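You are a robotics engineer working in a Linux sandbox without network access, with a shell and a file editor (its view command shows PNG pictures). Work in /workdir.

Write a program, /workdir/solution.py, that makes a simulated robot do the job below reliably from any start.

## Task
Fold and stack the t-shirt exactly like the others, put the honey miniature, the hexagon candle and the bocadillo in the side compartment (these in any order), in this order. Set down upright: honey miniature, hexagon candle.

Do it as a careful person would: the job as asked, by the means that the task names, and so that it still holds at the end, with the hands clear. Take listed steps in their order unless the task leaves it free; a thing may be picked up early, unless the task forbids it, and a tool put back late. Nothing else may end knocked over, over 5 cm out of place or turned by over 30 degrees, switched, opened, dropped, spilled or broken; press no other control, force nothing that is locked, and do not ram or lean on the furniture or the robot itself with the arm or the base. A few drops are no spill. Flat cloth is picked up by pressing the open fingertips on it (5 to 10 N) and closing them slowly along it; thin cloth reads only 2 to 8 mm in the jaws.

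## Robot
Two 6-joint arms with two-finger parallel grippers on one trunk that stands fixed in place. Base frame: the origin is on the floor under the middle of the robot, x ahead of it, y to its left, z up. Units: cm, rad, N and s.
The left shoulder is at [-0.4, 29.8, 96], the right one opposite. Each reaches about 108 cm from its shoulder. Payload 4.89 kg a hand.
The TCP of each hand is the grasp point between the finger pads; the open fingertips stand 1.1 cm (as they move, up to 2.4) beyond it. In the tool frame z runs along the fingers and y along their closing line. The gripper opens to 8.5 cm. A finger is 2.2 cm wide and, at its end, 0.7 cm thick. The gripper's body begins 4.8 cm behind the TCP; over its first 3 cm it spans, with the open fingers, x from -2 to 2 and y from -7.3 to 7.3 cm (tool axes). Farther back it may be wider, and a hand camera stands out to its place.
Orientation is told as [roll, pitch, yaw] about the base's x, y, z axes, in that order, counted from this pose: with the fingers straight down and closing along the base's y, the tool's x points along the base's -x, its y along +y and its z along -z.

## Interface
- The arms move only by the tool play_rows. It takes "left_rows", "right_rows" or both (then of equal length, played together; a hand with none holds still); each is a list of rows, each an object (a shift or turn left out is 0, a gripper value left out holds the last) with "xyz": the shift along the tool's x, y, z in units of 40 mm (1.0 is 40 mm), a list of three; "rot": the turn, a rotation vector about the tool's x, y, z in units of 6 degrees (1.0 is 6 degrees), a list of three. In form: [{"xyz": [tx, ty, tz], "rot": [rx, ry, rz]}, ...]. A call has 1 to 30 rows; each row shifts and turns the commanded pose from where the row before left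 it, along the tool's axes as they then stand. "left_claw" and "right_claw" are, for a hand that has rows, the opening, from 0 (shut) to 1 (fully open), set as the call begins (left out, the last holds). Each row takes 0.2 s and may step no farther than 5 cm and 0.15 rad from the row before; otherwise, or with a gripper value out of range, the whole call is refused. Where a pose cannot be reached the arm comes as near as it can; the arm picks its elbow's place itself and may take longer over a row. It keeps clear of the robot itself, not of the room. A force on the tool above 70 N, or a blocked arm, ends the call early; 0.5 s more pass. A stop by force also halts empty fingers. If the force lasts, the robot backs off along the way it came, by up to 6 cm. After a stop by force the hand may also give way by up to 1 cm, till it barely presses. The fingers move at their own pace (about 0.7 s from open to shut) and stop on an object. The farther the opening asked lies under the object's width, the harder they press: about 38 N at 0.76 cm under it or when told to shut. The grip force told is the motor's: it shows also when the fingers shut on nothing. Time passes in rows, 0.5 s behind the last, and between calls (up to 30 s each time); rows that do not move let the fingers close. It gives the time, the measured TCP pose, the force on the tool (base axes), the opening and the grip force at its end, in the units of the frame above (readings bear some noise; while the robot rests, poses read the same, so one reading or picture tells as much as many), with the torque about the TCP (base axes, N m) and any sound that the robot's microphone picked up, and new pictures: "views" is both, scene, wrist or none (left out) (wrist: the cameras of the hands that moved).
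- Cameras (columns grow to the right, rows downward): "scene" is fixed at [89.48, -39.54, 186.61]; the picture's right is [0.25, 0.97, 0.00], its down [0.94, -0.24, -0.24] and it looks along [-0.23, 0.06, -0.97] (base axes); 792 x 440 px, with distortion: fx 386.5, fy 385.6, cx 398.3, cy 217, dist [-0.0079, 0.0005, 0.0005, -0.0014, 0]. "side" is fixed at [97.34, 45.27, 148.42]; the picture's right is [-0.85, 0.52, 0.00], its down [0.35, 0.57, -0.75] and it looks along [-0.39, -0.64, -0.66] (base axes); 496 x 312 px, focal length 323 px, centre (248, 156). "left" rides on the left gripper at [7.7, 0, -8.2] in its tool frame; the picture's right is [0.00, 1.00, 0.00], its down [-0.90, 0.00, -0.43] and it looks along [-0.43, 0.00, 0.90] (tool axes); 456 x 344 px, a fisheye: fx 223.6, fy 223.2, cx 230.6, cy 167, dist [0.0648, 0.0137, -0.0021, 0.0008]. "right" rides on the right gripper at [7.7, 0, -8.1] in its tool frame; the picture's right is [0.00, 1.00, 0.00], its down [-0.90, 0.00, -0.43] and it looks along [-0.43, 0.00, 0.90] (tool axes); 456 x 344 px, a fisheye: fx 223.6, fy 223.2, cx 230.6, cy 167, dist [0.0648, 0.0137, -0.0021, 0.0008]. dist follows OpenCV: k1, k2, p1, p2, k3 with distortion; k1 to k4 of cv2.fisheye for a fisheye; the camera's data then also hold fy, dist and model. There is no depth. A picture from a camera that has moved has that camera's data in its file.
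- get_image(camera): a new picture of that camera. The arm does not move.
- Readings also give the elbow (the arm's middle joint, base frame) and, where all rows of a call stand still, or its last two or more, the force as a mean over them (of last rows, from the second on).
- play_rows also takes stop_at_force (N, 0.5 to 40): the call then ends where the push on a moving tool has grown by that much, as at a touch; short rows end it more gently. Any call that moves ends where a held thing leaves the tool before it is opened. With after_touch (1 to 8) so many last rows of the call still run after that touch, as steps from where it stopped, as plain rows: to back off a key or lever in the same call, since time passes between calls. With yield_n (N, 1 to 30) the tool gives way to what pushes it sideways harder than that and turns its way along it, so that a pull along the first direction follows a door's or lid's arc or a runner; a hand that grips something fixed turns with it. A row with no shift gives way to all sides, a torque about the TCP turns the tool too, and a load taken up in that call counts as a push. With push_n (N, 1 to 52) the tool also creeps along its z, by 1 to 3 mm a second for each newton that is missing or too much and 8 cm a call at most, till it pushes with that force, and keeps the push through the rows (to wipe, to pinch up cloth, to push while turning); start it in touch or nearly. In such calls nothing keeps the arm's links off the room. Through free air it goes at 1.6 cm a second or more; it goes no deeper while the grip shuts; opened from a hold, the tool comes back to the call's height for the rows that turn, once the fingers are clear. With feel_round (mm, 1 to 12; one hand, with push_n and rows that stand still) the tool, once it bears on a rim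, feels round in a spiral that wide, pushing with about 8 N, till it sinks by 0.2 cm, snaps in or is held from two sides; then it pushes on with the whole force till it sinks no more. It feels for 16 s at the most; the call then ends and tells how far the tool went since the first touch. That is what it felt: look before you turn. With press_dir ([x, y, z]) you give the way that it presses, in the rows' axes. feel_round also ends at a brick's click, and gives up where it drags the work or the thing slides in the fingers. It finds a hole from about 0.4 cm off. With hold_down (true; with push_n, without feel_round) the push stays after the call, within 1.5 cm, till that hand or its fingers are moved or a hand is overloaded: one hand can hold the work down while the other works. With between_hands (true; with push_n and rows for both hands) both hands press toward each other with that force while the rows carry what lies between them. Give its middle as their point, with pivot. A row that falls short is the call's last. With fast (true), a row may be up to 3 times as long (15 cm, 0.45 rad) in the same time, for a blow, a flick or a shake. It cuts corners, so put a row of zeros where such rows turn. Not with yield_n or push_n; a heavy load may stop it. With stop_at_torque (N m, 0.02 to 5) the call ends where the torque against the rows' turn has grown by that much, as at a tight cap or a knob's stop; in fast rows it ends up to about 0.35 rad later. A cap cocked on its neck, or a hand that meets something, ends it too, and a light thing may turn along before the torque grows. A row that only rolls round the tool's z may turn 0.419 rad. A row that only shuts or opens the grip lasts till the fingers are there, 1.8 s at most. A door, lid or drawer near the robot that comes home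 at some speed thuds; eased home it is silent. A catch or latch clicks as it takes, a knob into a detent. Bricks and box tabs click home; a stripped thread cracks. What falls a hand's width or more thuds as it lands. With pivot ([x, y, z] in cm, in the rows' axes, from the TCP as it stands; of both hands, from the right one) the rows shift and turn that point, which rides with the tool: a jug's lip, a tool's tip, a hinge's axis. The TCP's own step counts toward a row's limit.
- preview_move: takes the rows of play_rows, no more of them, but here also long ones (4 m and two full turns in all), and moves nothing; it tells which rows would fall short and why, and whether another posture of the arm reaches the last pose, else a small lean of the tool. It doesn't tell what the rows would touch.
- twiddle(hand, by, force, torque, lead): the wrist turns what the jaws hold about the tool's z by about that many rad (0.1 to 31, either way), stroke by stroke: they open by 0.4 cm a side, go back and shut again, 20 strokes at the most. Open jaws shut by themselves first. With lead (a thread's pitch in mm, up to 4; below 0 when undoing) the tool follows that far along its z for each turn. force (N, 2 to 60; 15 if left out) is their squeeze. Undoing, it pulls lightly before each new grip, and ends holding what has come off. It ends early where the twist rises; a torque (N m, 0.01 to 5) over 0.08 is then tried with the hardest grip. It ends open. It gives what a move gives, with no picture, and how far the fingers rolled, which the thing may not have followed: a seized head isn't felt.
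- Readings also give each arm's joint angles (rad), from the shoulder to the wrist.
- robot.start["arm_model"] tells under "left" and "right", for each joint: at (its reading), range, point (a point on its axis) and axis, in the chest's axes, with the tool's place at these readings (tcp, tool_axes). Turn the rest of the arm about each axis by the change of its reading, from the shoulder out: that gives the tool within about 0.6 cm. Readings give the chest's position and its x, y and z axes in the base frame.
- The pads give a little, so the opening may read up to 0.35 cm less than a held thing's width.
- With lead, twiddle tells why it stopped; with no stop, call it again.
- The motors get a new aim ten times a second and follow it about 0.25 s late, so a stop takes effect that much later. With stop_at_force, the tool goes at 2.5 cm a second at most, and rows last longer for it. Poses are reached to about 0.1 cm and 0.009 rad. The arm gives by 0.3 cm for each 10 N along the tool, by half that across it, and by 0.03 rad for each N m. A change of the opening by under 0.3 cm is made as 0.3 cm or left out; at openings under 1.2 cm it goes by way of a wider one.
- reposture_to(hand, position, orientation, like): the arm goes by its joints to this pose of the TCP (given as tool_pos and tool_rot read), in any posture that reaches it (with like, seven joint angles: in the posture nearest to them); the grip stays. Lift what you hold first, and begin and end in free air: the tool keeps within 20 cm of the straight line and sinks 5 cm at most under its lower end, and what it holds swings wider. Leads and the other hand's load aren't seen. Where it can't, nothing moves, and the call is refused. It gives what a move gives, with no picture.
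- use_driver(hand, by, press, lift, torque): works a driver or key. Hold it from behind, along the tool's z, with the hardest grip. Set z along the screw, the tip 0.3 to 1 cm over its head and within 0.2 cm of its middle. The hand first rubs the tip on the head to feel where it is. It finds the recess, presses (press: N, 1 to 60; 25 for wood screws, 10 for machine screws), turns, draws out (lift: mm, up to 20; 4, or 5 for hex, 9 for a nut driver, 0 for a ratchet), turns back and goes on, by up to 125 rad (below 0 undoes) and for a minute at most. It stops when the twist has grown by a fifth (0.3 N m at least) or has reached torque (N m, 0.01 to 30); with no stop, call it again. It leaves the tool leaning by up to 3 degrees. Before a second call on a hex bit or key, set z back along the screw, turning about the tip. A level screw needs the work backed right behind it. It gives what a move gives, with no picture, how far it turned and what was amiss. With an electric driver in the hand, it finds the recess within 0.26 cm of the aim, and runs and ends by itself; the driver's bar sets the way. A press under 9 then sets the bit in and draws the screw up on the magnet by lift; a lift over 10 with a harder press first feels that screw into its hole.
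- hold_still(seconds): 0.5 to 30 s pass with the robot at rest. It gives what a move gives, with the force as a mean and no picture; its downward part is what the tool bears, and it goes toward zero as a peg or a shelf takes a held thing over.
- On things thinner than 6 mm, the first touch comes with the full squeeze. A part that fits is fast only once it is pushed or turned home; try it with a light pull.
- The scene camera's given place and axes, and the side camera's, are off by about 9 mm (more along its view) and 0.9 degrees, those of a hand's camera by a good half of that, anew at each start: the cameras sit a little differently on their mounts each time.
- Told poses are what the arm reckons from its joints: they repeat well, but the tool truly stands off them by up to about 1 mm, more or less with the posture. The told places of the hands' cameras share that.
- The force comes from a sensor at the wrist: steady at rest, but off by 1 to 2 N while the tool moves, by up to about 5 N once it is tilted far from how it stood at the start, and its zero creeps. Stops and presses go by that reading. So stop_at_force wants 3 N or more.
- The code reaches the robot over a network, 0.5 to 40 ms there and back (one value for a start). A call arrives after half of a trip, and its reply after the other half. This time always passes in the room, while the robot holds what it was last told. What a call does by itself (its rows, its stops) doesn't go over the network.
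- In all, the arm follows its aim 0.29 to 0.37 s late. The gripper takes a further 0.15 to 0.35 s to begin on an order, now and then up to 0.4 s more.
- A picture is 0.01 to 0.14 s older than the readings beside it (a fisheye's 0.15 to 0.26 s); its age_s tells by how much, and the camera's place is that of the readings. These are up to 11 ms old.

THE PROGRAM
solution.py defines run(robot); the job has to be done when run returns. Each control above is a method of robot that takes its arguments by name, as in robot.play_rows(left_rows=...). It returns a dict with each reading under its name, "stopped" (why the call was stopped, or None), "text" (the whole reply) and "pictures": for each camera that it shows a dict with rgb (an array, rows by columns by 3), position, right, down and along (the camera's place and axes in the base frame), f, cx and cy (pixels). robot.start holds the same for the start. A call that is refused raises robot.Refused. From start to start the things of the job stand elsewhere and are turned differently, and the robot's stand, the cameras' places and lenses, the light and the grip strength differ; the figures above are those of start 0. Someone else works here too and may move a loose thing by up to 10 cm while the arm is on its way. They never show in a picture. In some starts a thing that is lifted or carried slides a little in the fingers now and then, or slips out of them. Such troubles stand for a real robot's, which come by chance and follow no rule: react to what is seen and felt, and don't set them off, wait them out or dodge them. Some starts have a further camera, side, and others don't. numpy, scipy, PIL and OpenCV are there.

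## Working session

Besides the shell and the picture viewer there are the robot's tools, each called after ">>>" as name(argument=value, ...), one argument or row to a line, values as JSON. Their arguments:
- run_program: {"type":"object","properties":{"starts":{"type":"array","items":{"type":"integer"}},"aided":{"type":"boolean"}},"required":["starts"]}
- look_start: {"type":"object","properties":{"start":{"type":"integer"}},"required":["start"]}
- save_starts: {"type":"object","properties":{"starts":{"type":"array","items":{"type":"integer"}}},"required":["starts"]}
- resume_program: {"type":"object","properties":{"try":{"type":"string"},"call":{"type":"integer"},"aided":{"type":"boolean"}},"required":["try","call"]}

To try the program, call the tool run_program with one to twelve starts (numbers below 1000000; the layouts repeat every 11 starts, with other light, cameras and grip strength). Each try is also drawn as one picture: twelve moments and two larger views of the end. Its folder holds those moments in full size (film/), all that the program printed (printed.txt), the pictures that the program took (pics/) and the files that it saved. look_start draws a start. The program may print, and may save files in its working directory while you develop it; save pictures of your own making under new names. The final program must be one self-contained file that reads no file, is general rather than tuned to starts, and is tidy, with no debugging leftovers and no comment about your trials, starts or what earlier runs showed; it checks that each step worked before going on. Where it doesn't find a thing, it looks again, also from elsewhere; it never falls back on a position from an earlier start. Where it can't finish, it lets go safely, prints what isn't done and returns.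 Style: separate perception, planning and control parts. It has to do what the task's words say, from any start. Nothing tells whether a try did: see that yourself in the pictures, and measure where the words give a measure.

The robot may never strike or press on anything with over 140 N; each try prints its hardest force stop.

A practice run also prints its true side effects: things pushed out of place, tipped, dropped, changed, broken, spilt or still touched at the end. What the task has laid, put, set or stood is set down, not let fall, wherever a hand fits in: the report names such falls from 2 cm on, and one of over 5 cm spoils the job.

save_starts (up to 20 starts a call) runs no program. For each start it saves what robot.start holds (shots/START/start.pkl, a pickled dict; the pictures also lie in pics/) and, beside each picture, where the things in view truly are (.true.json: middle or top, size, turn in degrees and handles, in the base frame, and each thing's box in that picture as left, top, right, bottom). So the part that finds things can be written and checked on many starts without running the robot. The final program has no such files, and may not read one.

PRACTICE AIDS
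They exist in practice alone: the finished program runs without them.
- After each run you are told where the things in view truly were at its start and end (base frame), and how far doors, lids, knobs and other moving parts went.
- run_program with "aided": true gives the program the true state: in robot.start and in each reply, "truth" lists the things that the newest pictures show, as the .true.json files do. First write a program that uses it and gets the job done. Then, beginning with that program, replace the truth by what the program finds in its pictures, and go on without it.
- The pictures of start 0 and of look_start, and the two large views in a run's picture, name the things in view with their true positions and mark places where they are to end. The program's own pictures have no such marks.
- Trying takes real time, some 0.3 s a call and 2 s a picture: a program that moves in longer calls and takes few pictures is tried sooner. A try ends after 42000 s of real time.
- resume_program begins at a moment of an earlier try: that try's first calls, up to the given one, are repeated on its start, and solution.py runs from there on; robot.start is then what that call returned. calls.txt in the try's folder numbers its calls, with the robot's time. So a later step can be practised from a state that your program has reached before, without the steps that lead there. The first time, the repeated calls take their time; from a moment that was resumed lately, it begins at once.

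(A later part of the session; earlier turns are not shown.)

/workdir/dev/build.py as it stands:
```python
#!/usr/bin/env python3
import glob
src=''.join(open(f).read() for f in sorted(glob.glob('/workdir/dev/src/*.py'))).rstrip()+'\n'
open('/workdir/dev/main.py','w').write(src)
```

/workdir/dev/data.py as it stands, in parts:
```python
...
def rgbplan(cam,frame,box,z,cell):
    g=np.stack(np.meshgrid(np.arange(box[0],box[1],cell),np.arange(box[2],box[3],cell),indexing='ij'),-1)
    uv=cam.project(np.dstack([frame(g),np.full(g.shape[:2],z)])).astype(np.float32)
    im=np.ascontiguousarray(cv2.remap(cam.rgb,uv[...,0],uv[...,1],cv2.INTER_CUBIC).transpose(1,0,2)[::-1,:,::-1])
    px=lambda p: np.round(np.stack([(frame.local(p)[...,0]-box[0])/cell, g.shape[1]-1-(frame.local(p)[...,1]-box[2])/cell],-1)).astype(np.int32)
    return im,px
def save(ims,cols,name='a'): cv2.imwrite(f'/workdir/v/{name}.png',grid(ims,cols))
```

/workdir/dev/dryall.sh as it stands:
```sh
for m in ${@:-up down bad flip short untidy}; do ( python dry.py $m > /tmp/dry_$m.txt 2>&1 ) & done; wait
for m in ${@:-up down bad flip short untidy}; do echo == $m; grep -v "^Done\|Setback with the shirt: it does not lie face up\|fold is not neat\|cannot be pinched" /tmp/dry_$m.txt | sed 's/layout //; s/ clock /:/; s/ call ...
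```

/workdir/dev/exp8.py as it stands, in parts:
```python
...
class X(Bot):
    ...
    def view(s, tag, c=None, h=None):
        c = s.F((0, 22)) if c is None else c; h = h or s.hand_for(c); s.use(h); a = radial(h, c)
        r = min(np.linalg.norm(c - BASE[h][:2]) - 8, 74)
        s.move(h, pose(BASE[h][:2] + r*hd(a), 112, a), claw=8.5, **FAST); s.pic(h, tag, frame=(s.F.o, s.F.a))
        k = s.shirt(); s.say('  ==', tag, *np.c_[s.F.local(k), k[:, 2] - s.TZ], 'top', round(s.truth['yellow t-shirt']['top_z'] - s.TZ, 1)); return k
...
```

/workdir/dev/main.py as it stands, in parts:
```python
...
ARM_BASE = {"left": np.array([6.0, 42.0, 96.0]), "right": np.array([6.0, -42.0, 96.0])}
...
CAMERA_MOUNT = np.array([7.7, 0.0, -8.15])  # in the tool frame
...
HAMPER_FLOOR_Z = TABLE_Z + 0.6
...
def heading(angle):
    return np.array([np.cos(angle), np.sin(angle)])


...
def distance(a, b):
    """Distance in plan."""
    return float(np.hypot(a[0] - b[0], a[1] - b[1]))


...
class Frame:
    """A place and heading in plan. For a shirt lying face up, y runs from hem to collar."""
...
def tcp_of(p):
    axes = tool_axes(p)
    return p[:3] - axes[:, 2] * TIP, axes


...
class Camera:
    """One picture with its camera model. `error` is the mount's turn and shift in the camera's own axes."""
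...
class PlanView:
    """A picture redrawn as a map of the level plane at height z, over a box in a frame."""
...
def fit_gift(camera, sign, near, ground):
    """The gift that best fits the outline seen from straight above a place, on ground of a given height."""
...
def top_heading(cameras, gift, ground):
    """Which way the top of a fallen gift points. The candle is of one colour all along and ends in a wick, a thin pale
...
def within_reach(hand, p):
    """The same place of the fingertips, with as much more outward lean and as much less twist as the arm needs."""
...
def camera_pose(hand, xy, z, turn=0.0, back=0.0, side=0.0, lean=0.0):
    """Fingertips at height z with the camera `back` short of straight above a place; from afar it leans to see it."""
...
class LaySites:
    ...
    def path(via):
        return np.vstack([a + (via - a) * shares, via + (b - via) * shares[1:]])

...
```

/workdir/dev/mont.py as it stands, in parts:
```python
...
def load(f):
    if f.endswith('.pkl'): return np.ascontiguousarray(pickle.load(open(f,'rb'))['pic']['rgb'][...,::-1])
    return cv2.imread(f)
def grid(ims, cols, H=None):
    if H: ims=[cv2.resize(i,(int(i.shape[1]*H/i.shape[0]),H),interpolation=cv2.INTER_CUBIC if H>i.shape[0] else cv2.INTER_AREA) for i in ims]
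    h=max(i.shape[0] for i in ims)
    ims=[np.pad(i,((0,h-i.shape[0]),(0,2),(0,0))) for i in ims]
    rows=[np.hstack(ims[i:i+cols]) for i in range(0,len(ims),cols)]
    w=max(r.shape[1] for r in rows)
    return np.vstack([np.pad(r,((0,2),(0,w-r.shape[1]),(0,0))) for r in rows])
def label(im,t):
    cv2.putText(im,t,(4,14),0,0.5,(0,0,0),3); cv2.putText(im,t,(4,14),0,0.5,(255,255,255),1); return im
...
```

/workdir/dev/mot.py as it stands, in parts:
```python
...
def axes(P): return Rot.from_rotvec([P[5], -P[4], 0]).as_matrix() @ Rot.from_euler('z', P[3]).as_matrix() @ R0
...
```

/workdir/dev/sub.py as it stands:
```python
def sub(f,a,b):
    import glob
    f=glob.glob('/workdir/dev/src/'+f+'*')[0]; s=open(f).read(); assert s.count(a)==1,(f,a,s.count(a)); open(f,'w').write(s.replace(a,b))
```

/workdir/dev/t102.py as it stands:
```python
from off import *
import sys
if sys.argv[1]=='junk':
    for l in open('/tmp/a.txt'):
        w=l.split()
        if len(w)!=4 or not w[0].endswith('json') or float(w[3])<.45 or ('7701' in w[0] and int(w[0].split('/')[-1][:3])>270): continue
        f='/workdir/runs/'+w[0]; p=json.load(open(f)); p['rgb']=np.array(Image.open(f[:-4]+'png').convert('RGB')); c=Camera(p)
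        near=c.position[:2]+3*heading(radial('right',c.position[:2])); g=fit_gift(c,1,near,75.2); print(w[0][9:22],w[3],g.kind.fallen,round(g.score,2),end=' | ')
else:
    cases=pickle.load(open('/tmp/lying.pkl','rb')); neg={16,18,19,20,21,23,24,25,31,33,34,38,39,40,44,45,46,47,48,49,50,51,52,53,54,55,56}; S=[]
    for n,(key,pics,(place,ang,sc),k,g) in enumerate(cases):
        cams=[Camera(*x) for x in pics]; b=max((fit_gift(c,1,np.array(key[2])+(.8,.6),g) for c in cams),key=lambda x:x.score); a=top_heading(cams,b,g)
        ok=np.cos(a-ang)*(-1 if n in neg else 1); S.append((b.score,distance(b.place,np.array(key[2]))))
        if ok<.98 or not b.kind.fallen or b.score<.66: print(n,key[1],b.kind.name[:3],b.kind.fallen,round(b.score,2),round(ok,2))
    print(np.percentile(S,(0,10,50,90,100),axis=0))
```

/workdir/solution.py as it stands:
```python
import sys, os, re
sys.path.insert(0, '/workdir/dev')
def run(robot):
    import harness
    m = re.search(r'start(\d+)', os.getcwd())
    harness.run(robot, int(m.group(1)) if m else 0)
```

>>> run_program(
  starts=[2409,2410,2412,2415,2416,2418,2419,2420],
  aided=true,
)

```text
start 2409: the program ran to its end; ended at 286 s after 175 calls; force stops 0; side effects: none; picture: runs/036_start2409/film.png
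truly, at the start (base frame, cm): yellow t-shirt middle [86.6, -64.5, 77.7], its own corners (two of the hem, then the upper outer ends) [[89.2, -62.2, 74.7], [85.8, -63.0, 74.6], [76.6, -61.2, 74.6], [94.3, -71.1, 75.0]], the middle of its top edge [84.5, -68.8, 74.7], 20% lying open; honey miniature middle [53.6, -21.0, 78.1], turned -67.0 degrees; side compartment top [58.3, 8.3, 75.1], turned 142.0 degrees; hexagon candle middle [56.5, -27.7, 77.8], turned -67.0 degrees; bocadillo middle [59.6, -34.9, 76.6], turned -67.0 degrees; folded yellow t-shirt middle [72.1, -2.6, 78.2], turned 142.0 degrees; gift hamper middle [68.3, 0.3, 76.3], turned 142.0 degrees; folded yellow t-shirt middle [72.2, -3.3, 76.1], turned 141.0 degrees; gift board middle [56.7, -28.1, 74.9], turned -67.0 degrees
truly, at the end (base frame, cm): yellow t-shirt middle [86.6, -64.5, 77.7], its own corners (two of the hem, then the upper outer ends) [[89.2, -62.2, 74.7], [85.8, -63.0, 74.6], [76.6, -61.2, 74.6], [94.3, -71.1, 75.0]], the middle of its top edge [84.5, -68.8, 74.7], 20% lying open; honey miniature middle [62.6, 15.4, 77.9], turned 156.0 degrees; side compartment top [58.1, 8.7, 75.1], turned 142.0 degrees; hexagon candle middle [57.7, 8.2, 77.6], turned 53.0 degrees; bocadillo middle [52.7, 1.9, 76.4], turned 51.0 degrees
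Setback with a gift: it does not stand in the compartment
Done.

start 2410: the program ran to its end; ended at 287 s after 173 calls; force stops 0; side effects: none; picture: runs/036_start2410/film.png
truly, at the start (base frame, cm): yellow t-shirt middle [95.2, -68.1, 77.7], its own corners (two of the hem, then the upper outer ends) [[97.3, -65.3, 74.7], [94.1, -66.7, 74.6], [84.8, -66.6, 74.6], [103.9, -73.1, 75.0]], the middle of its top edge [93.8, -72.6, 74.7], 19% lying open; honey miniature middle [57.5, -40.2, 78.1], turned 137.0 degrees; side compartment top [54.6, 1.3, 75.1], turned 120.0 degrees; hexagon candle middle [52.1, -35.3, 77.8], turned 137.0 degrees; bocadillo middle [46.3, -29.9, 76.6], turned 137.0 degrees; folded yellow t-shirt middle [63.5, -13.9, 78.2], turned 121.0 degrees; gift hamper middle [61.1, -9.7, 76.3], turned 120.0 degrees; folded yellow t-shirt middle [63.2, -13.7, 76.1], turned 120.0 degrees; gift board middle [51.8, -34.9, 74.9], turned 137.0 degrees
truly, at the end (base frame, cm): yellow t-shirt middle [95.2, -68.1, 77.7], its own corners (two of the hem, then the upper outer ends) [[97.3, -65.3, 74.7], [94.1, -66.7, 74.6], [84.8, -66.6, 74.6], [103.9, -73.1, 75.0]], the middle of its top edge [93.8, -72.6, 74.7], 19% lying open; honey miniature middle [47.1, -3.4, 77.9], turned 138.0 degrees; side compartment top [54.7, 1.4, 75.1], turned 121.0 degrees; hexagon candle middle [54.5, 0.9, 77.6], turned 91.0 degrees; bocadillo middle [61.3, 5.1, 76.4], turned -148.0 degrees
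Setback with a gift: it does not stand in the compartment
Done.

start 2412: the program ran to its end; ended at 227 s after 141 calls; force stops 0; side effects: none; picture: runs/036_start2412/film.png
truly, at the start (base frame, cm): yellow t-shirt middle [82.4, -68.8, 77.7], its own corners (two of the hem, then the upper outer ends) [[85.0, -66.4, 74.7], [81.6, -67.3, 74.6], [72.4, -65.7, 74.6], [90.3, -75.2, 75.0]], the middle of its top edge [80.4, -73.1, 74.7], 19% lying open; honey miniature middle [43.4, -29.7, 78.1], turned -45.0 degrees; side compartment top [46.5, 2.8, 75.1], turned 146.0 degrees; hexagon candle middle [48.6, -34.9, 77.8], turned -45.0 degrees; bocadillo middle [54.2, -40.4, 76.6], turned -45.0 degrees; folded yellow t-shirt middle [61.0, -7.1, 78.2], turned 146.0 degrees; gift hamper middle [57.0, -4.4, 76.3], turned 146.0 degrees; folded yellow t-shirt middle [61.2, -7.8, 76.1], turned 145.0 degrees; gift board middle [49.0, -35.2, 74.9], turned -45.0 degrees
truly, at the end (base frame, cm): yellow t-shirt middle [82.4, -68.8, 77.7], its own corners (two of the hem, then the upper outer ends) [[85.0, -66.4, 74.7], [81.6, -67.3, 74.6], [72.4, -65.7, 74.6], [90.3, -75.2, 75.0]], the middle of its top edge [80.4, -73.1, 74.7], 19% lying open; honey miniature middle [50.9, 9.6, 77.9], turned -35.0 degrees; side compartment top [46.5, 2.8, 75.1], turned 146.0 degrees; hexagon candle middle [46.3, 2.7, 77.6], turned 56.0 degrees; bocadillo middle [41.7, -4.1, 76.4], turned 55.0 degrees
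Setback with a gift: it does not stand in the compartment
Done.

start 2415: the program ran to its end; ended at 234 s after 151 calls; force stops 0; side effects: none; picture: runs/036_start2415/film.png
truly, at the start (base frame, cm): yellow t-shirt middle [95.2, -59.1, 77.7], its own corners (two of the hem, then the upper outer ends) [[98.2, -57.3, 74.7], [94.7, -57.5, 74.6], [86.1, -54.0, 74.6], [101.6, -67.0, 75.0]], the middle of its top edge [92.4, -62.9, 74.7], 19% lying open; honey miniature middle [54.6, -25.8, 78.1], turned 144.0 degrees; side compartment top [54.7, 8.9, 75.1], turned 125.0 degrees; hexagon candle middle [48.7, -21.5, 77.8], turned 144.0 degrees; bocadillo middle [42.4, -16.8, 76.6], turned 144.0 degrees; folded yellow t-shirt middle [64.8, -5.5, 78.2], turned 125.0 degrees; gift hamper middle [62.0, -1.6, 76.3], turned 125.0 degrees; folded yellow t-shirt middle [64.2, -5.2, 76.1], turned 124.0 degrees; gift board middle [48.3, -21.2, 74.9], turned 144.0 degrees
truly, at the end (base frame, cm): yellow t-shirt middle [95.2, -59.1, 77.7], its own corners (two of the hem, then the upper outer ends) [[98.2, -57.3, 74.7], [94.7, -57.5, 74.6], [86.1, -54.0, 74.6], [101.6, -67.0, 75.0]], the middle of its top edge [92.4, -62.9, 74.7], 19% lying open; honey miniature middle [47.7, 4.2, 77.9], turned 115.0 degrees; side compartment top [54.7, 8.9, 75.1], turned 125.0 degrees; hexagon candle middle [54.5, 8.8, 77.6], turned 95.0 degrees; bocadillo middle [61.4, 13.5, 76.4], turned -146.0 degrees
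Setback with a gift: it does not stand in the compartment
Done.

start 2416: the program ran to its end; ended at 281 s after 169 calls; force stops 0; side effects: none; picture: runs/036_start2416/film.png
truly, at the start (base frame, cm): yellow t-shirt middle [91.1, -76.6, 77.7], its own corners (two of the hem, then the upper outer ends) [[93.5, -74.0, 74.7], [90.2, -75.1, 74.6], [81.0, -74.0, 74.6], [99.3, -82.4, 75.0]], the middle of its top edge [89.4, -81.0, 74.7], 19% lying open; honey miniature middle [43.1, -30.6, 78.1], turned -46.0 degrees; side compartment top [60.2, -2.5, 75.1], turned 113.0 degrees; hexagon candle middle [48.3, -35.8, 77.8], turned -46.0 degrees; bocadillo middle [53.8, -41.5, 76.6], turned -46.0 degrees; gift board middle [48.6, -36.2, 74.9], turned -46.0 degrees; folded yellow t-shirt middle [67.0, -18.8, 78.2], turned 113.0 degrees; gift hamper middle [65.2, -14.4, 76.3], turned 113.0 degrees; folded yellow t-shirt middle [67.1, -19.0, 76.1], turned 112.0 degrees
truly, at the end (base frame, cm): yellow t-shirt middle [91.1, -76.6, 77.7], its own corners (two of the hem, then the upper outer ends) [[93.5, -74.0, 74.7], [90.2, -75.1, 74.6], [81.0, -74.0, 74.6], [99.3, -82.4, 75.0]], the middle of its top edge [89.4, -81.0, 74.7], 19% lying open; honey miniature middle [67.8, 0.7, 77.9], turned 125.0 degrees; side compartment top [60.2, -2.4, 75.1], turned 113.0 degrees; hexagon candle middle [60.1, -2.4, 77.6], turned 23.0 degrees; bocadillo middle [52.4, -5.7, 76.4], turned 23.0 degrees
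Setback with a gift: it does not stand in the compartment
Done.

start 2418: the program ran to its end; ended at 285 s after 165 calls; force stops 0; side effects: none; picture: runs/036_start2418/film.png
truly, at the start (base frame, cm): yellow t-shirt middle [86.4, -62.8, 77.7], its own corners (two of the hem, then the upper outer ends) [[89.0, -60.5, 74.7], [85.6, -61.2, 74.6], [76.5, -59.2, 74.6], [93.9, -69.5, 75.0]], the middle of its top edge [84.2, -67.0, 74.7], 20% lying open; honey miniature middle [59.5, -38.9, 78.1], turned 135.0 degrees; side compartment top [52.8, -1.6, 75.1], turned 141.0 degrees; hexagon candle middle [54.3, -33.8, 77.8], turned 135.0 degrees; bocadillo middle [48.7, -28.2, 76.6], turned 135.0 degrees; folded yellow t-shirt middle [66.5, -12.7, 78.2], turned 141.0 degrees; gift hamper middle [62.7, -9.7, 76.3], turned 141.0 degrees; folded yellow t-shirt middle [66.5, -13.4, 76.1], turned 140.0 degrees; gift board middle [54.0, -33.4, 74.9], turned 135.0 degrees
truly, at the end (base frame, cm): yellow t-shirt middle [86.4, -62.8, 77.7], its own corners (two of the hem, then the upper outer ends) [[89.0, -60.5, 74.7], [85.6, -61.2, 74.6], [76.5, -59.2, 74.6], [93.9, -69.5, 75.0]], the middle of its top edge [84.2, -67.0, 74.7], 20% lying open; honey miniature middle [47.2, -8.9, 77.9], turned 140.0 degrees; side compartment top [53.0, -1.4, 75.1], turned 141.0 degrees; hexagon candle middle [52.9, -1.8, 77.6], turned 110.0 degrees; bocadillo middle [57.8, 4.5, 76.4], turned -127.0 degrees
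Setback with a gift: it does not stand in the compartment
Done.

start 2419: the program ran to its end; ended at 287 s after 169 calls; force stops 0; side effects: none; picture: runs/036_start2419/film.png
truly, at the start (base frame, cm): yellow t-shirt middle [96.4, -67.9, 77.7], its own corners (two of the hem, then the upper outer ends) [[99.4, -66.0, 74.7], [95.9, -66.2, 74.6], [87.3, -62.8, 74.6], [102.9, -75.6, 75.0]], the middle of its top edge [93.6, -71.7, 74.7], 20% lying open; honey miniature middle [45.2, -28.2, 78.1], turned -14.0 degrees; side compartment top [66.3, 3.9, 75.1], turned 129.0 degrees; hexagon candle middle [52.3, -29.9, 77.8], turned -14.0 degrees; bocadillo middle [60.0, -31.8, 76.6], turned -14.0 degrees; folded yellow t-shirt middle [77.4, -9.9, 78.2], turned 129.0 degrees; gift hamper middle [74.3, -6.2, 76.3], turned 129.0 degrees; folded yellow t-shirt middle [76.8, -9.7, 76.1], turned 128.0 degrees; gift board middle [52.8, -30.1, 74.9], turned -14.0 degrees
truly, at the end (base frame, cm): yellow t-shirt middle [96.4, -67.9, 77.7], its own corners (two of the hem, then the upper outer ends) [[99.4, -66.0, 74.7], [95.9, -66.2, 74.6], [87.3, -62.8, 74.6], [102.9, -75.6, 75.0]], the middle of its top edge [93.6, -71.7, 74.7], 20% lying open; honey miniature middle [72.4, 9.4, 77.9], turned -35.0 degrees; side compartment top [66.5, 3.9, 75.1], turned 129.0 degrees; hexagon candle middle [66.1, 3.5, 77.6], turned 40.0 degrees; bocadillo middle [60.0, -1.4, 76.4], turned 37.0 degrees
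Setback with a gift: it does not stand in the compartment
Done.

start 2420: the program ran to its end; ended at 247 s after 148 calls; force stops 0; side effects: none; picture: runs/036_start2420/film.png
truly, at the start (base frame, cm): yellow t-shirt middle [86.6, -64.5, 77.7], its own corners (two of the hem, then the upper outer ends) [[89.2, -62.2, 74.7], [85.8, -63.0, 74.6], [76.7, -61.2, 74.6], [94.3, -71.0, 75.0]], the middle of its top edge [84.5, -68.8, 74.7], 20% lying open; honey miniature middle [53.6, -21.0, 78.1], turned -67.0 degrees; side compartment top [58.3, 8.3, 75.1], turned 142.0 degrees; hexagon candle middle [56.5, -27.7, 77.8], turned -67.0 degrees; bocadillo middle [59.6, -34.9, 76.6], turned -67.0 degrees; folded yellow t-shirt middle [72.1, -2.6, 78.2], turned 142.0 degrees; gift hamper middle [68.3, 0.4, 76.3], turned 142.0 degrees; folded yellow t-shirt middle [72.2, -3.3, 76.1], turned 141.0 degrees; gift board middle [56.7, -28.1, 74.9], turned -67.0 degrees
truly, at the end (base frame, cm): yellow t-shirt middle [86.6, -64.5, 77.7], its own corners (two of the hem, then the upper outer ends) [[89.2, -62.2, 74.7], [85.8, -63.0, 74.6], [76.7, -61.2, 74.6], [94.3, -71.0, 75.0]], the middle of its top edge [84.5, -68.8, 74.7], 20% lying open; honey miniature middle [53.1, 1.4, 77.9], turned 14.0 degrees; side compartment top [58.3, 8.3, 75.1], turned 142.0 degrees; hexagon candle middle [63.2, 14.5, 77.6], turned 53.0 degrees; bocadillo middle [58.1, 7.8, 76.4], turned 51.0 degrees
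Setback with a gift: stopped in row 7 (right hand): the held thing left the tool; the commanded pose is now the measured one
Done.
```

```bash
cd /workdir/dev; python - <<'E'
import pickle,glob
for r in ('035','036'):
  for d in sorted(glob.glob(f'/workdir/runs/{r}_*')):
    T={}
    for f in sorted(glob.glob(d+'/[0-9]*.pkl'))[-14:]:
        for t in pickle.load(open(f,'rb'))['truth'] or []:
            if t['name'] in('honey miniature','hexagon candle'): T[t['name'][:3]]=(t['tilt'],t['centre'][2])
    print(d[-13:],T)
E
cp main.py ../solution.py; cp -r src src_037; cd ..; python -m pyflakes solution.py 2>&1 | head; grep -n "open(\|pickle\|truth\|import \|start [0-9]\|TODO\|debug" solution.py; awk 'length>135' solution.py | wc -l; wc -l solution.py; diff <(cat dev/src_032/*.py) solution.py | grep -c '^[<>]'; cd dev; timeout 500 bash dryall.sh up untidy snag 2>&1 | cut -c1-400
```

```text
035_start2310 {'hon': (90, 2.1), 'hex': (0, 77.6)}
035_start2313 {'hon': (0, 77.9), 'hex': (0, 77.6)}
035_start2317 {'hon': (0, 77.9), 'hex': (0, 77.6)}
035_start2321 {'hon': (90, 2.1), 'hex': (0, 77.6)}
035_start2324 {'hon': (0, 77.9), 'hex': (0, 77.6)}
035_start2325 {'hon': (0, 77.9), 'hex': (0, 77.6)}
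035_start2326 {'hon': (0, 77.9), 'hex': (0, 77.6)}
035_start2327 {'hon': (0, 77.9), 'hex': (0, 77.6)}
035_start2329 {'hon': (0, 77.9), 'hex': (0, 77.6)}
035_start2330 {'hon': (0, 77.9), 'hex': (0, 77.6)}
035_start2331 {'hon': (0, 77.9), 'hex': (0, 77.6)}
035_start2333 {'hon': (0, 77.9), 'hex': (0, 77.6)}
036_start2409 {'hon': (0, 77.9), 'hex': (0, 77.6)}
036_start2410 {'hon': (0, 77.9), 'hex': (0, 77.6)}
036_start2412 {'hon': (0, 77.9), 'hex': (0, 77.6)}
036_start2415 {'hon': (0, 77.9), 'hex': (0, 77.6)}
036_start2416 {'hon': (0, 77.9), 'hex': (0, 77.6)}
036_start2418 {'hon': (0, 77.9), 'hex': (0, 77.6)}
036_start2419 {'hon': (180, 77.9), 'hex': (0, 77.6)}
036_start2420 {'hon': (0, 77.9), 'hex': (0, 77.6)}
python3.13: No module named pyflakes
10:from collections import namedtuple
11:from itertools import cycle, product
13:import cv2
14:import numpy as np
15:from scipy import ndimage
16:from scipy.optimize import least_squares
17:from scipy.spatial.transform import Rotation
0
1830 solution.py
136
== up
/workdir/dev/harness.py:22: UserWarning: Gimbal lock detected. Setting third angle to zero since it is not possible to uniquely determine all angles.;  try: s.last = r = s.r.play_rows(**k); s.calls += 1;/workdir/dev/dry.py:11: UserWarning: Gimbal lock detected. Setting third angle to zero since it is not possible to uniquely determine all angles.;  out=old(**kw);0:265;1:267;2:274;3:232;4:231;5:230

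== untidy
/workdir/dev/harness.py:22: UserWarning: Gimbal lock detected. Setting third angle to zero since it is not possible to uniquely determine all angles.;  try: s.last = r = s.r.play_rows(**k); s.calls += 1;/workdir/dev/dry.py:11: UserWarning: Gimbal lock detected. Setting third angle to zero since it is not possible to uniquely determine all angles.;  out=old(**kw);0:405;1:407;2:418;3:371;4:371;5:369

== snag
/workdir/dev/harness.py:22: UserWarning: Gimbal lock detected. Setting third angle to zero since it is not possible to uniquely determine all angles.;  try: s.last = r = s.r.play_rows(**k); s.calls += 1;/workdir/dev/dry.py:11: UserWarning: Gimbal lock detected. Setting third angle to zero since it is not possible to uniquely determine all angles.;  out=old(**kw);Setback with the shirt: its hem cli
```

```bash
cd /workdir/dev; grep -n "TOPPLED\|fit_gift\|top_heading\|_stand_up\|grasp\|standing_pose\|push_for" /workdir/runs/036_start2419/log.txt | cut -c1-200 | head -22; cat > t105.py <<'E'
from main import *; from data import *
ims=[]
for f in sorted(glob.glob('/workdir/runs/036_start2419/[0-9]*inspect*.pkl')):
    x=pickle.load(open(f,'rb')); c=Camera(x['pic'],x['error'])
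    ts=[t for t in x['truth'] or [] if t['name']=='honey miniature' and distance(t['centre'],c.position)<8]
    if ts:
        t=ts[0]; im,px=rgbplan(c,Frame(t['centre'],np.pi/2),(-6,6,-6,6),t['centre'][2],.07); ims.append(label(im,f"{os.path.basename(f)[:3]} tilt {t['tilt']}"))
save(ims,6)
E
python t105.py
```

```text
20:#67 [99s r429]    fit_gift (hexag [ 45.35 -28.24] -0.534 0.866) cpu0.5
22:#70 [104s r447]      grasp L[ 34.94  62.01 114.44] F[ 0.6 -0.8 -0.7] w8.52 R[ 45.38 -28.2   80.18] F[0.5 0.1 0.6] w4.16 g0.1/34.6
23:#75 [115s r502] TOPPLED hexagon candle [13.36 -9.06] 39.95252383928153
26:#79 [123s r532]    fit_gift (honey [62.52 21.47] 1.37 0.649) cpu0.4
27:#81 [125s r540]    fit_gift (honey [62.68 21.77] 1.37 0.665) cpu0.6
28:#83 [128s r550]    fit_gift (honey [62.52 21.58] 1.34 0.634) cpu0.4
29:#83 [128s r550]    top_heading 4.51 cpu0.0
33:#101 [149s r633]    fit_gift (hexag [62.5  20.96] 1.37 0.559) cpu0.4
34:#103 [151s r641]    fit_gift (hexag [62.7  22.24] 1.37 0.606) cpu0.4
35:#105 [153s r650]    fit_gift (honey [62.5  21.49] 1.36 0.603) cpu0.5
36:#105 [153s r650]    top_heading 1.37 cpu0.0
37:#105 [153s r650] > _stand_up
38:#105 [153s r651]    standing_pose [44.78 -7.37 80.    2.33  0.84 -0.89] cpu0.8
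39:#106 [158s r667]    push_for_room -0.5 cpu0.0
41:#112 [169s r708]      grasp L[ 34.98  62.01 114.44] F[ 0.9 -0.2 -0.3] w8.52 R[62.16 23.36 78.33] F[0.9 1.  0.2] w4.24 g0.0/34.8
43:#116 [179s r760] < _stand_up [44.09 -6.64] L[ 34.97  62.   114.44] F[0.1 0.  0. ] w8.52 R[38.51 -0.83 94.07] F[2.4 1.  2.2] w5.8
44:#118 [182s r773]    fit_gift (honey [43.64 -5.78] 0 0.85) cpu0.4
46:#121 [191s r804]      grasp L[ 34.98  62.01 114.44] F[ 0.3  0.  -0.2] w8.52 R[43.57 -5.77 78.95] F[ 0.7  0.1 -0.3] w4.12 g0.0/17.2
50:#129 [205s r871]    fit_gift (hexag [61.62 22.77] -0.188 0.737) cpu0.5
51:#131 [208s r880]    fit_gift (hexag [ 52.33 -30.  ] -0.202 0.902) cpu0.4
53:#134 [217s r915]      grasp L[ 35.    61.96 114.44] F[ 0.4 -0.8 -0.4] w8.52 R[ 52.41 -30.01  79.15] F[0.5 0.2 0. ] w3.64 g0.2/17.2
57:#142 [232s r988]    fit_gift (hexag [54.98 17.62] -0.448 0.916) cpu0.2
```

View /workdir/v/a.png

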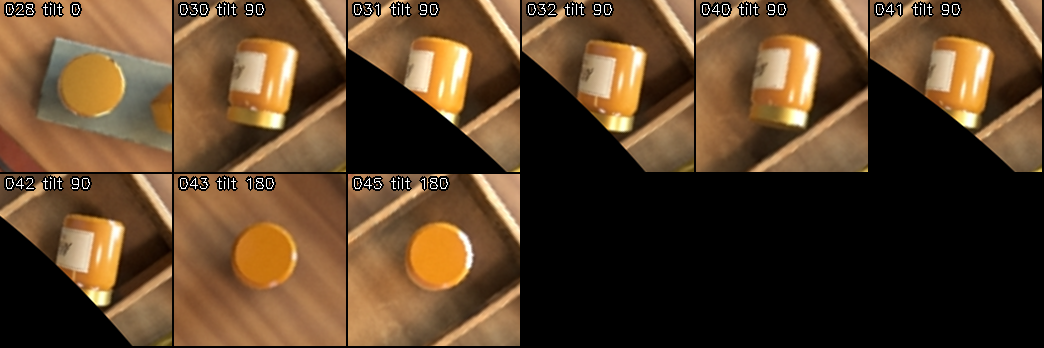

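```bash
cd /workdir/dev; python - <<'E'
from sub import sub
sub('55','wick, lid, mottle = 0.0, 0.0, []','wick = lid = mottle = 0.0')
sub('55','''        across, along = np.moveaxis(view.grid, -1, 0)
        blue =''','''        if not view.seen.all():
            continue
        across, along = np.moveaxis(view.grid, -1, 0)
        blue =''')
sub('55','mottle.append(view.greenness[5:-5, 18:-18].std(1).mean())','mottle += view.greenness[5:-5, 18:-18].std(1).mean() - 0.045')
sub('55','(lid if np.mean(mottle) > 0.045 else wick)','(lid if mottle > 0 else wick)')
sub('90','((3, 0), (-2, 4), (-1, -4))','((3, 0), (2, 4), (2, -4))')
E
python build.py; cat > t106.py <<'E'
from main import *; from data import *
fs=sorted(glob.glob('/workdir/runs/036_start2419/[0-9]*inspect*.pkl'))
for ids in (('030','031','032'),('040','041','042')):
    X=[pickle.load(open(f,'rb')) for f in fs if os.path.basename(f)[:3] in ids]; cams=[Camera(x['pic'],x['error']) for x in X]
    b=max((fit_gift(c,1,np.array((62.5,21.5)),HAMPER_FLOOR_Z) for c in cams),key=lambda g:g.score); print(b.kind.name,b.kind.fallen,round(b.score,2),'top',top_heading(cams,b,HAMPER_FLOOR_Z)%(2*np.pi),[c.axes[2] for c in cams])
# near-side margin of the new looks, by reach
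p=X[0]['pic']
for r in (45,60,75,85,92,98,104):
    out=[]
    for back,side in ((3,0),(2,4),(2,-4),(-2,4)):
        xy=ARM_BASE['right'][:2]+r*heading(.8); q=within_reach('right',camera_pose('right',xy,93,0,back,side)); pos,ax=tcp_of(q)
        c=Camera(dict(p,position=pos+ax@CAMERA_MOUNT,right=ax@(0,1,0),down=ax@(-.9,0,-.43),along=ax@(-.43,0,.9)))
        v=PlanView(c,Frame(xy,.8),(-2,2.01,-12,4),77,.25); out.append(float(-v.grid[0,v.seen.all(0),1].min()))
    print(r,out)
E
python t106.py & python t102.py lie; wait
```

```text
honey miniature True 0.67 top 4.52825932025646 [array([ 0.31,  0.37, -0.88]), array([ 0.41,  0.47, -0.78]), array([ 0.39,  0.46, -0.8 ])]
honey miniature True 0.62 top 4.499370431367571 [array([ 0.28,  0.33, -0.9 ]), array([ 0.41,  0.45, -0.79]), array([ 0.39,  0.47, -0.79])]
45 [10.25, 9.25, 9.25, 5.25]
60 [10.25, 9.25, 9.25, 5.25]
75 [10.25, 9.25, 9.25, 5.25]
85 [9.5, 7.75, 7.75, 1.25]
92 [5.0, 3.5, 3.5, 3.25]
98 [9.0, 9.25, 9.25, 8.5]
104 [12.0, 12.0, 12.0, 11.75]
6 hex hex True 1.0 -1.0
19 hon hon True 0.62 0.99
33 hon hon True 0.64 1.0
51 hon hex True 0.75 -1.0
[[0.62 0.04]
 [0.71 0.07]
 [0.91 0.16]
 [1.03 0.31]
 [1.11 0.73]]
```

```bash
cd /workdir/dev; python build.py; cp -r src src_037b 2>/dev/null; cp main.py /workdir/solution.py; wc /workdir/solution.py; python -m pyflakes /workdir/solution.py 2>&1 | head; grep -n "truth\|open(\|pickle\|imwrite\|np.load\|np.save" /workdir/solution.py | head; ls /workdir
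```

```text
 1832 11145 91438 /workdir/solution.py
python3.13: No module named pyflakes
dev
pics
runs
shots
solution.py
start0
v
```

```bash
cd /workdir/dev; cat dryall.sh; diff <(cat src_037/*.py) main.py; (time timeout 300 bash dryall.sh) 2>&1 | tail -30
```

```text
for m in ${@:-up down bad flip short untidy}; do ( python dry.py $m > /tmp/dry_$m.txt 2>&1 ) & done; wait
for m in ${@:-up down bad flip short untidy}; do echo == $m; grep -v "^Done\|Setback with the shirt: it does not lie face up\|fold is not neat\|cannot be pinched" /tmp/dry_$m.txt | sed 's/layout //; s/ clock /:/; s/ calls.*//' | tr '\n' ';' | cut -c1-1200; echo; done
623c623
<     wick, lid, mottle = 0.0, 0.0, []
---
>     wick = lid = mottle = 0.0
625a626,627
>         if not view.seen.all():
>             continue
632,633c634,635
<         mottle.append(view.greenness[5:-5, 18:-18].std(1).mean())
<     return gift.angle + np.pi * ((lid if np.mean(mottle) > 0.045 else wick) < 0)
---
>         mottle += view.greenness[5:-5, 18:-18].std(1).mean() - 0.045
>     return gift.angle + np.pi * ((lid if mottle > 0 else wick) < 0)
1739c1741
<         for back, side in ((3, 0), (-2, 4), (-1, -4)):
---
>         for back, side in ((3, 0), (2, 4), (2, -4)):

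real	5m0.007s
user	7m8.555s
sys	0m13.566s
```

```bash
cd /workdir/dev; pgrep -af dry.py; for m in up down bad flip short untidy; do echo == $m; tail -n 4 /tmp/dry_$m.txt | cut -c1-200; grep -c Traceback /tmp/dry_$m.txt; done; cmp main.py ../solution.py && echo same; python -c "import ast;ast.parse(open('/workdir/solution.py').read());print('ok')"; ls /workdir/runs | tail -3
```

```text
== up
Done.
layout 9 clock 264 calls 207
Done.
layout 10 clock 268 calls 207
0
== down
layout 9 clock 340 calls 265
Setback with the shirt: it lies face down
Done.
layout 10 clock 343 calls 265
0
== bad
layout 9 clock 300 calls 236
Setback with the shirt: its shoulders do not lie flat
Done.
layout 10 clock 303 calls 236
0
== flip
/workdir/dev/harness.py:22: UserWarning: Gimbal lock detected. Setting third angle to zero since it is not possible to uniquely determine all angles.
  try: s.last = r = s.r.play_rows(**k); s.calls += 1
/workdir/dev/dry.py:11: UserWarning: Gimbal lock detected. Setting third angle to zero since it is not possible to uniquely determine all angles.
  out=old(**kw)
0
== short
Done.
layout 9 clock 293 calls 230
Done.
layout 10 clock 296 calls 230
0
== untidy
layout 9 clock 404 calls 315
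Setback with the shirt: the fold is not neat
Done.
layout 10 clock 409 calls 316
0
same
ok
036_start2418
036_start2419
036_start2420
```

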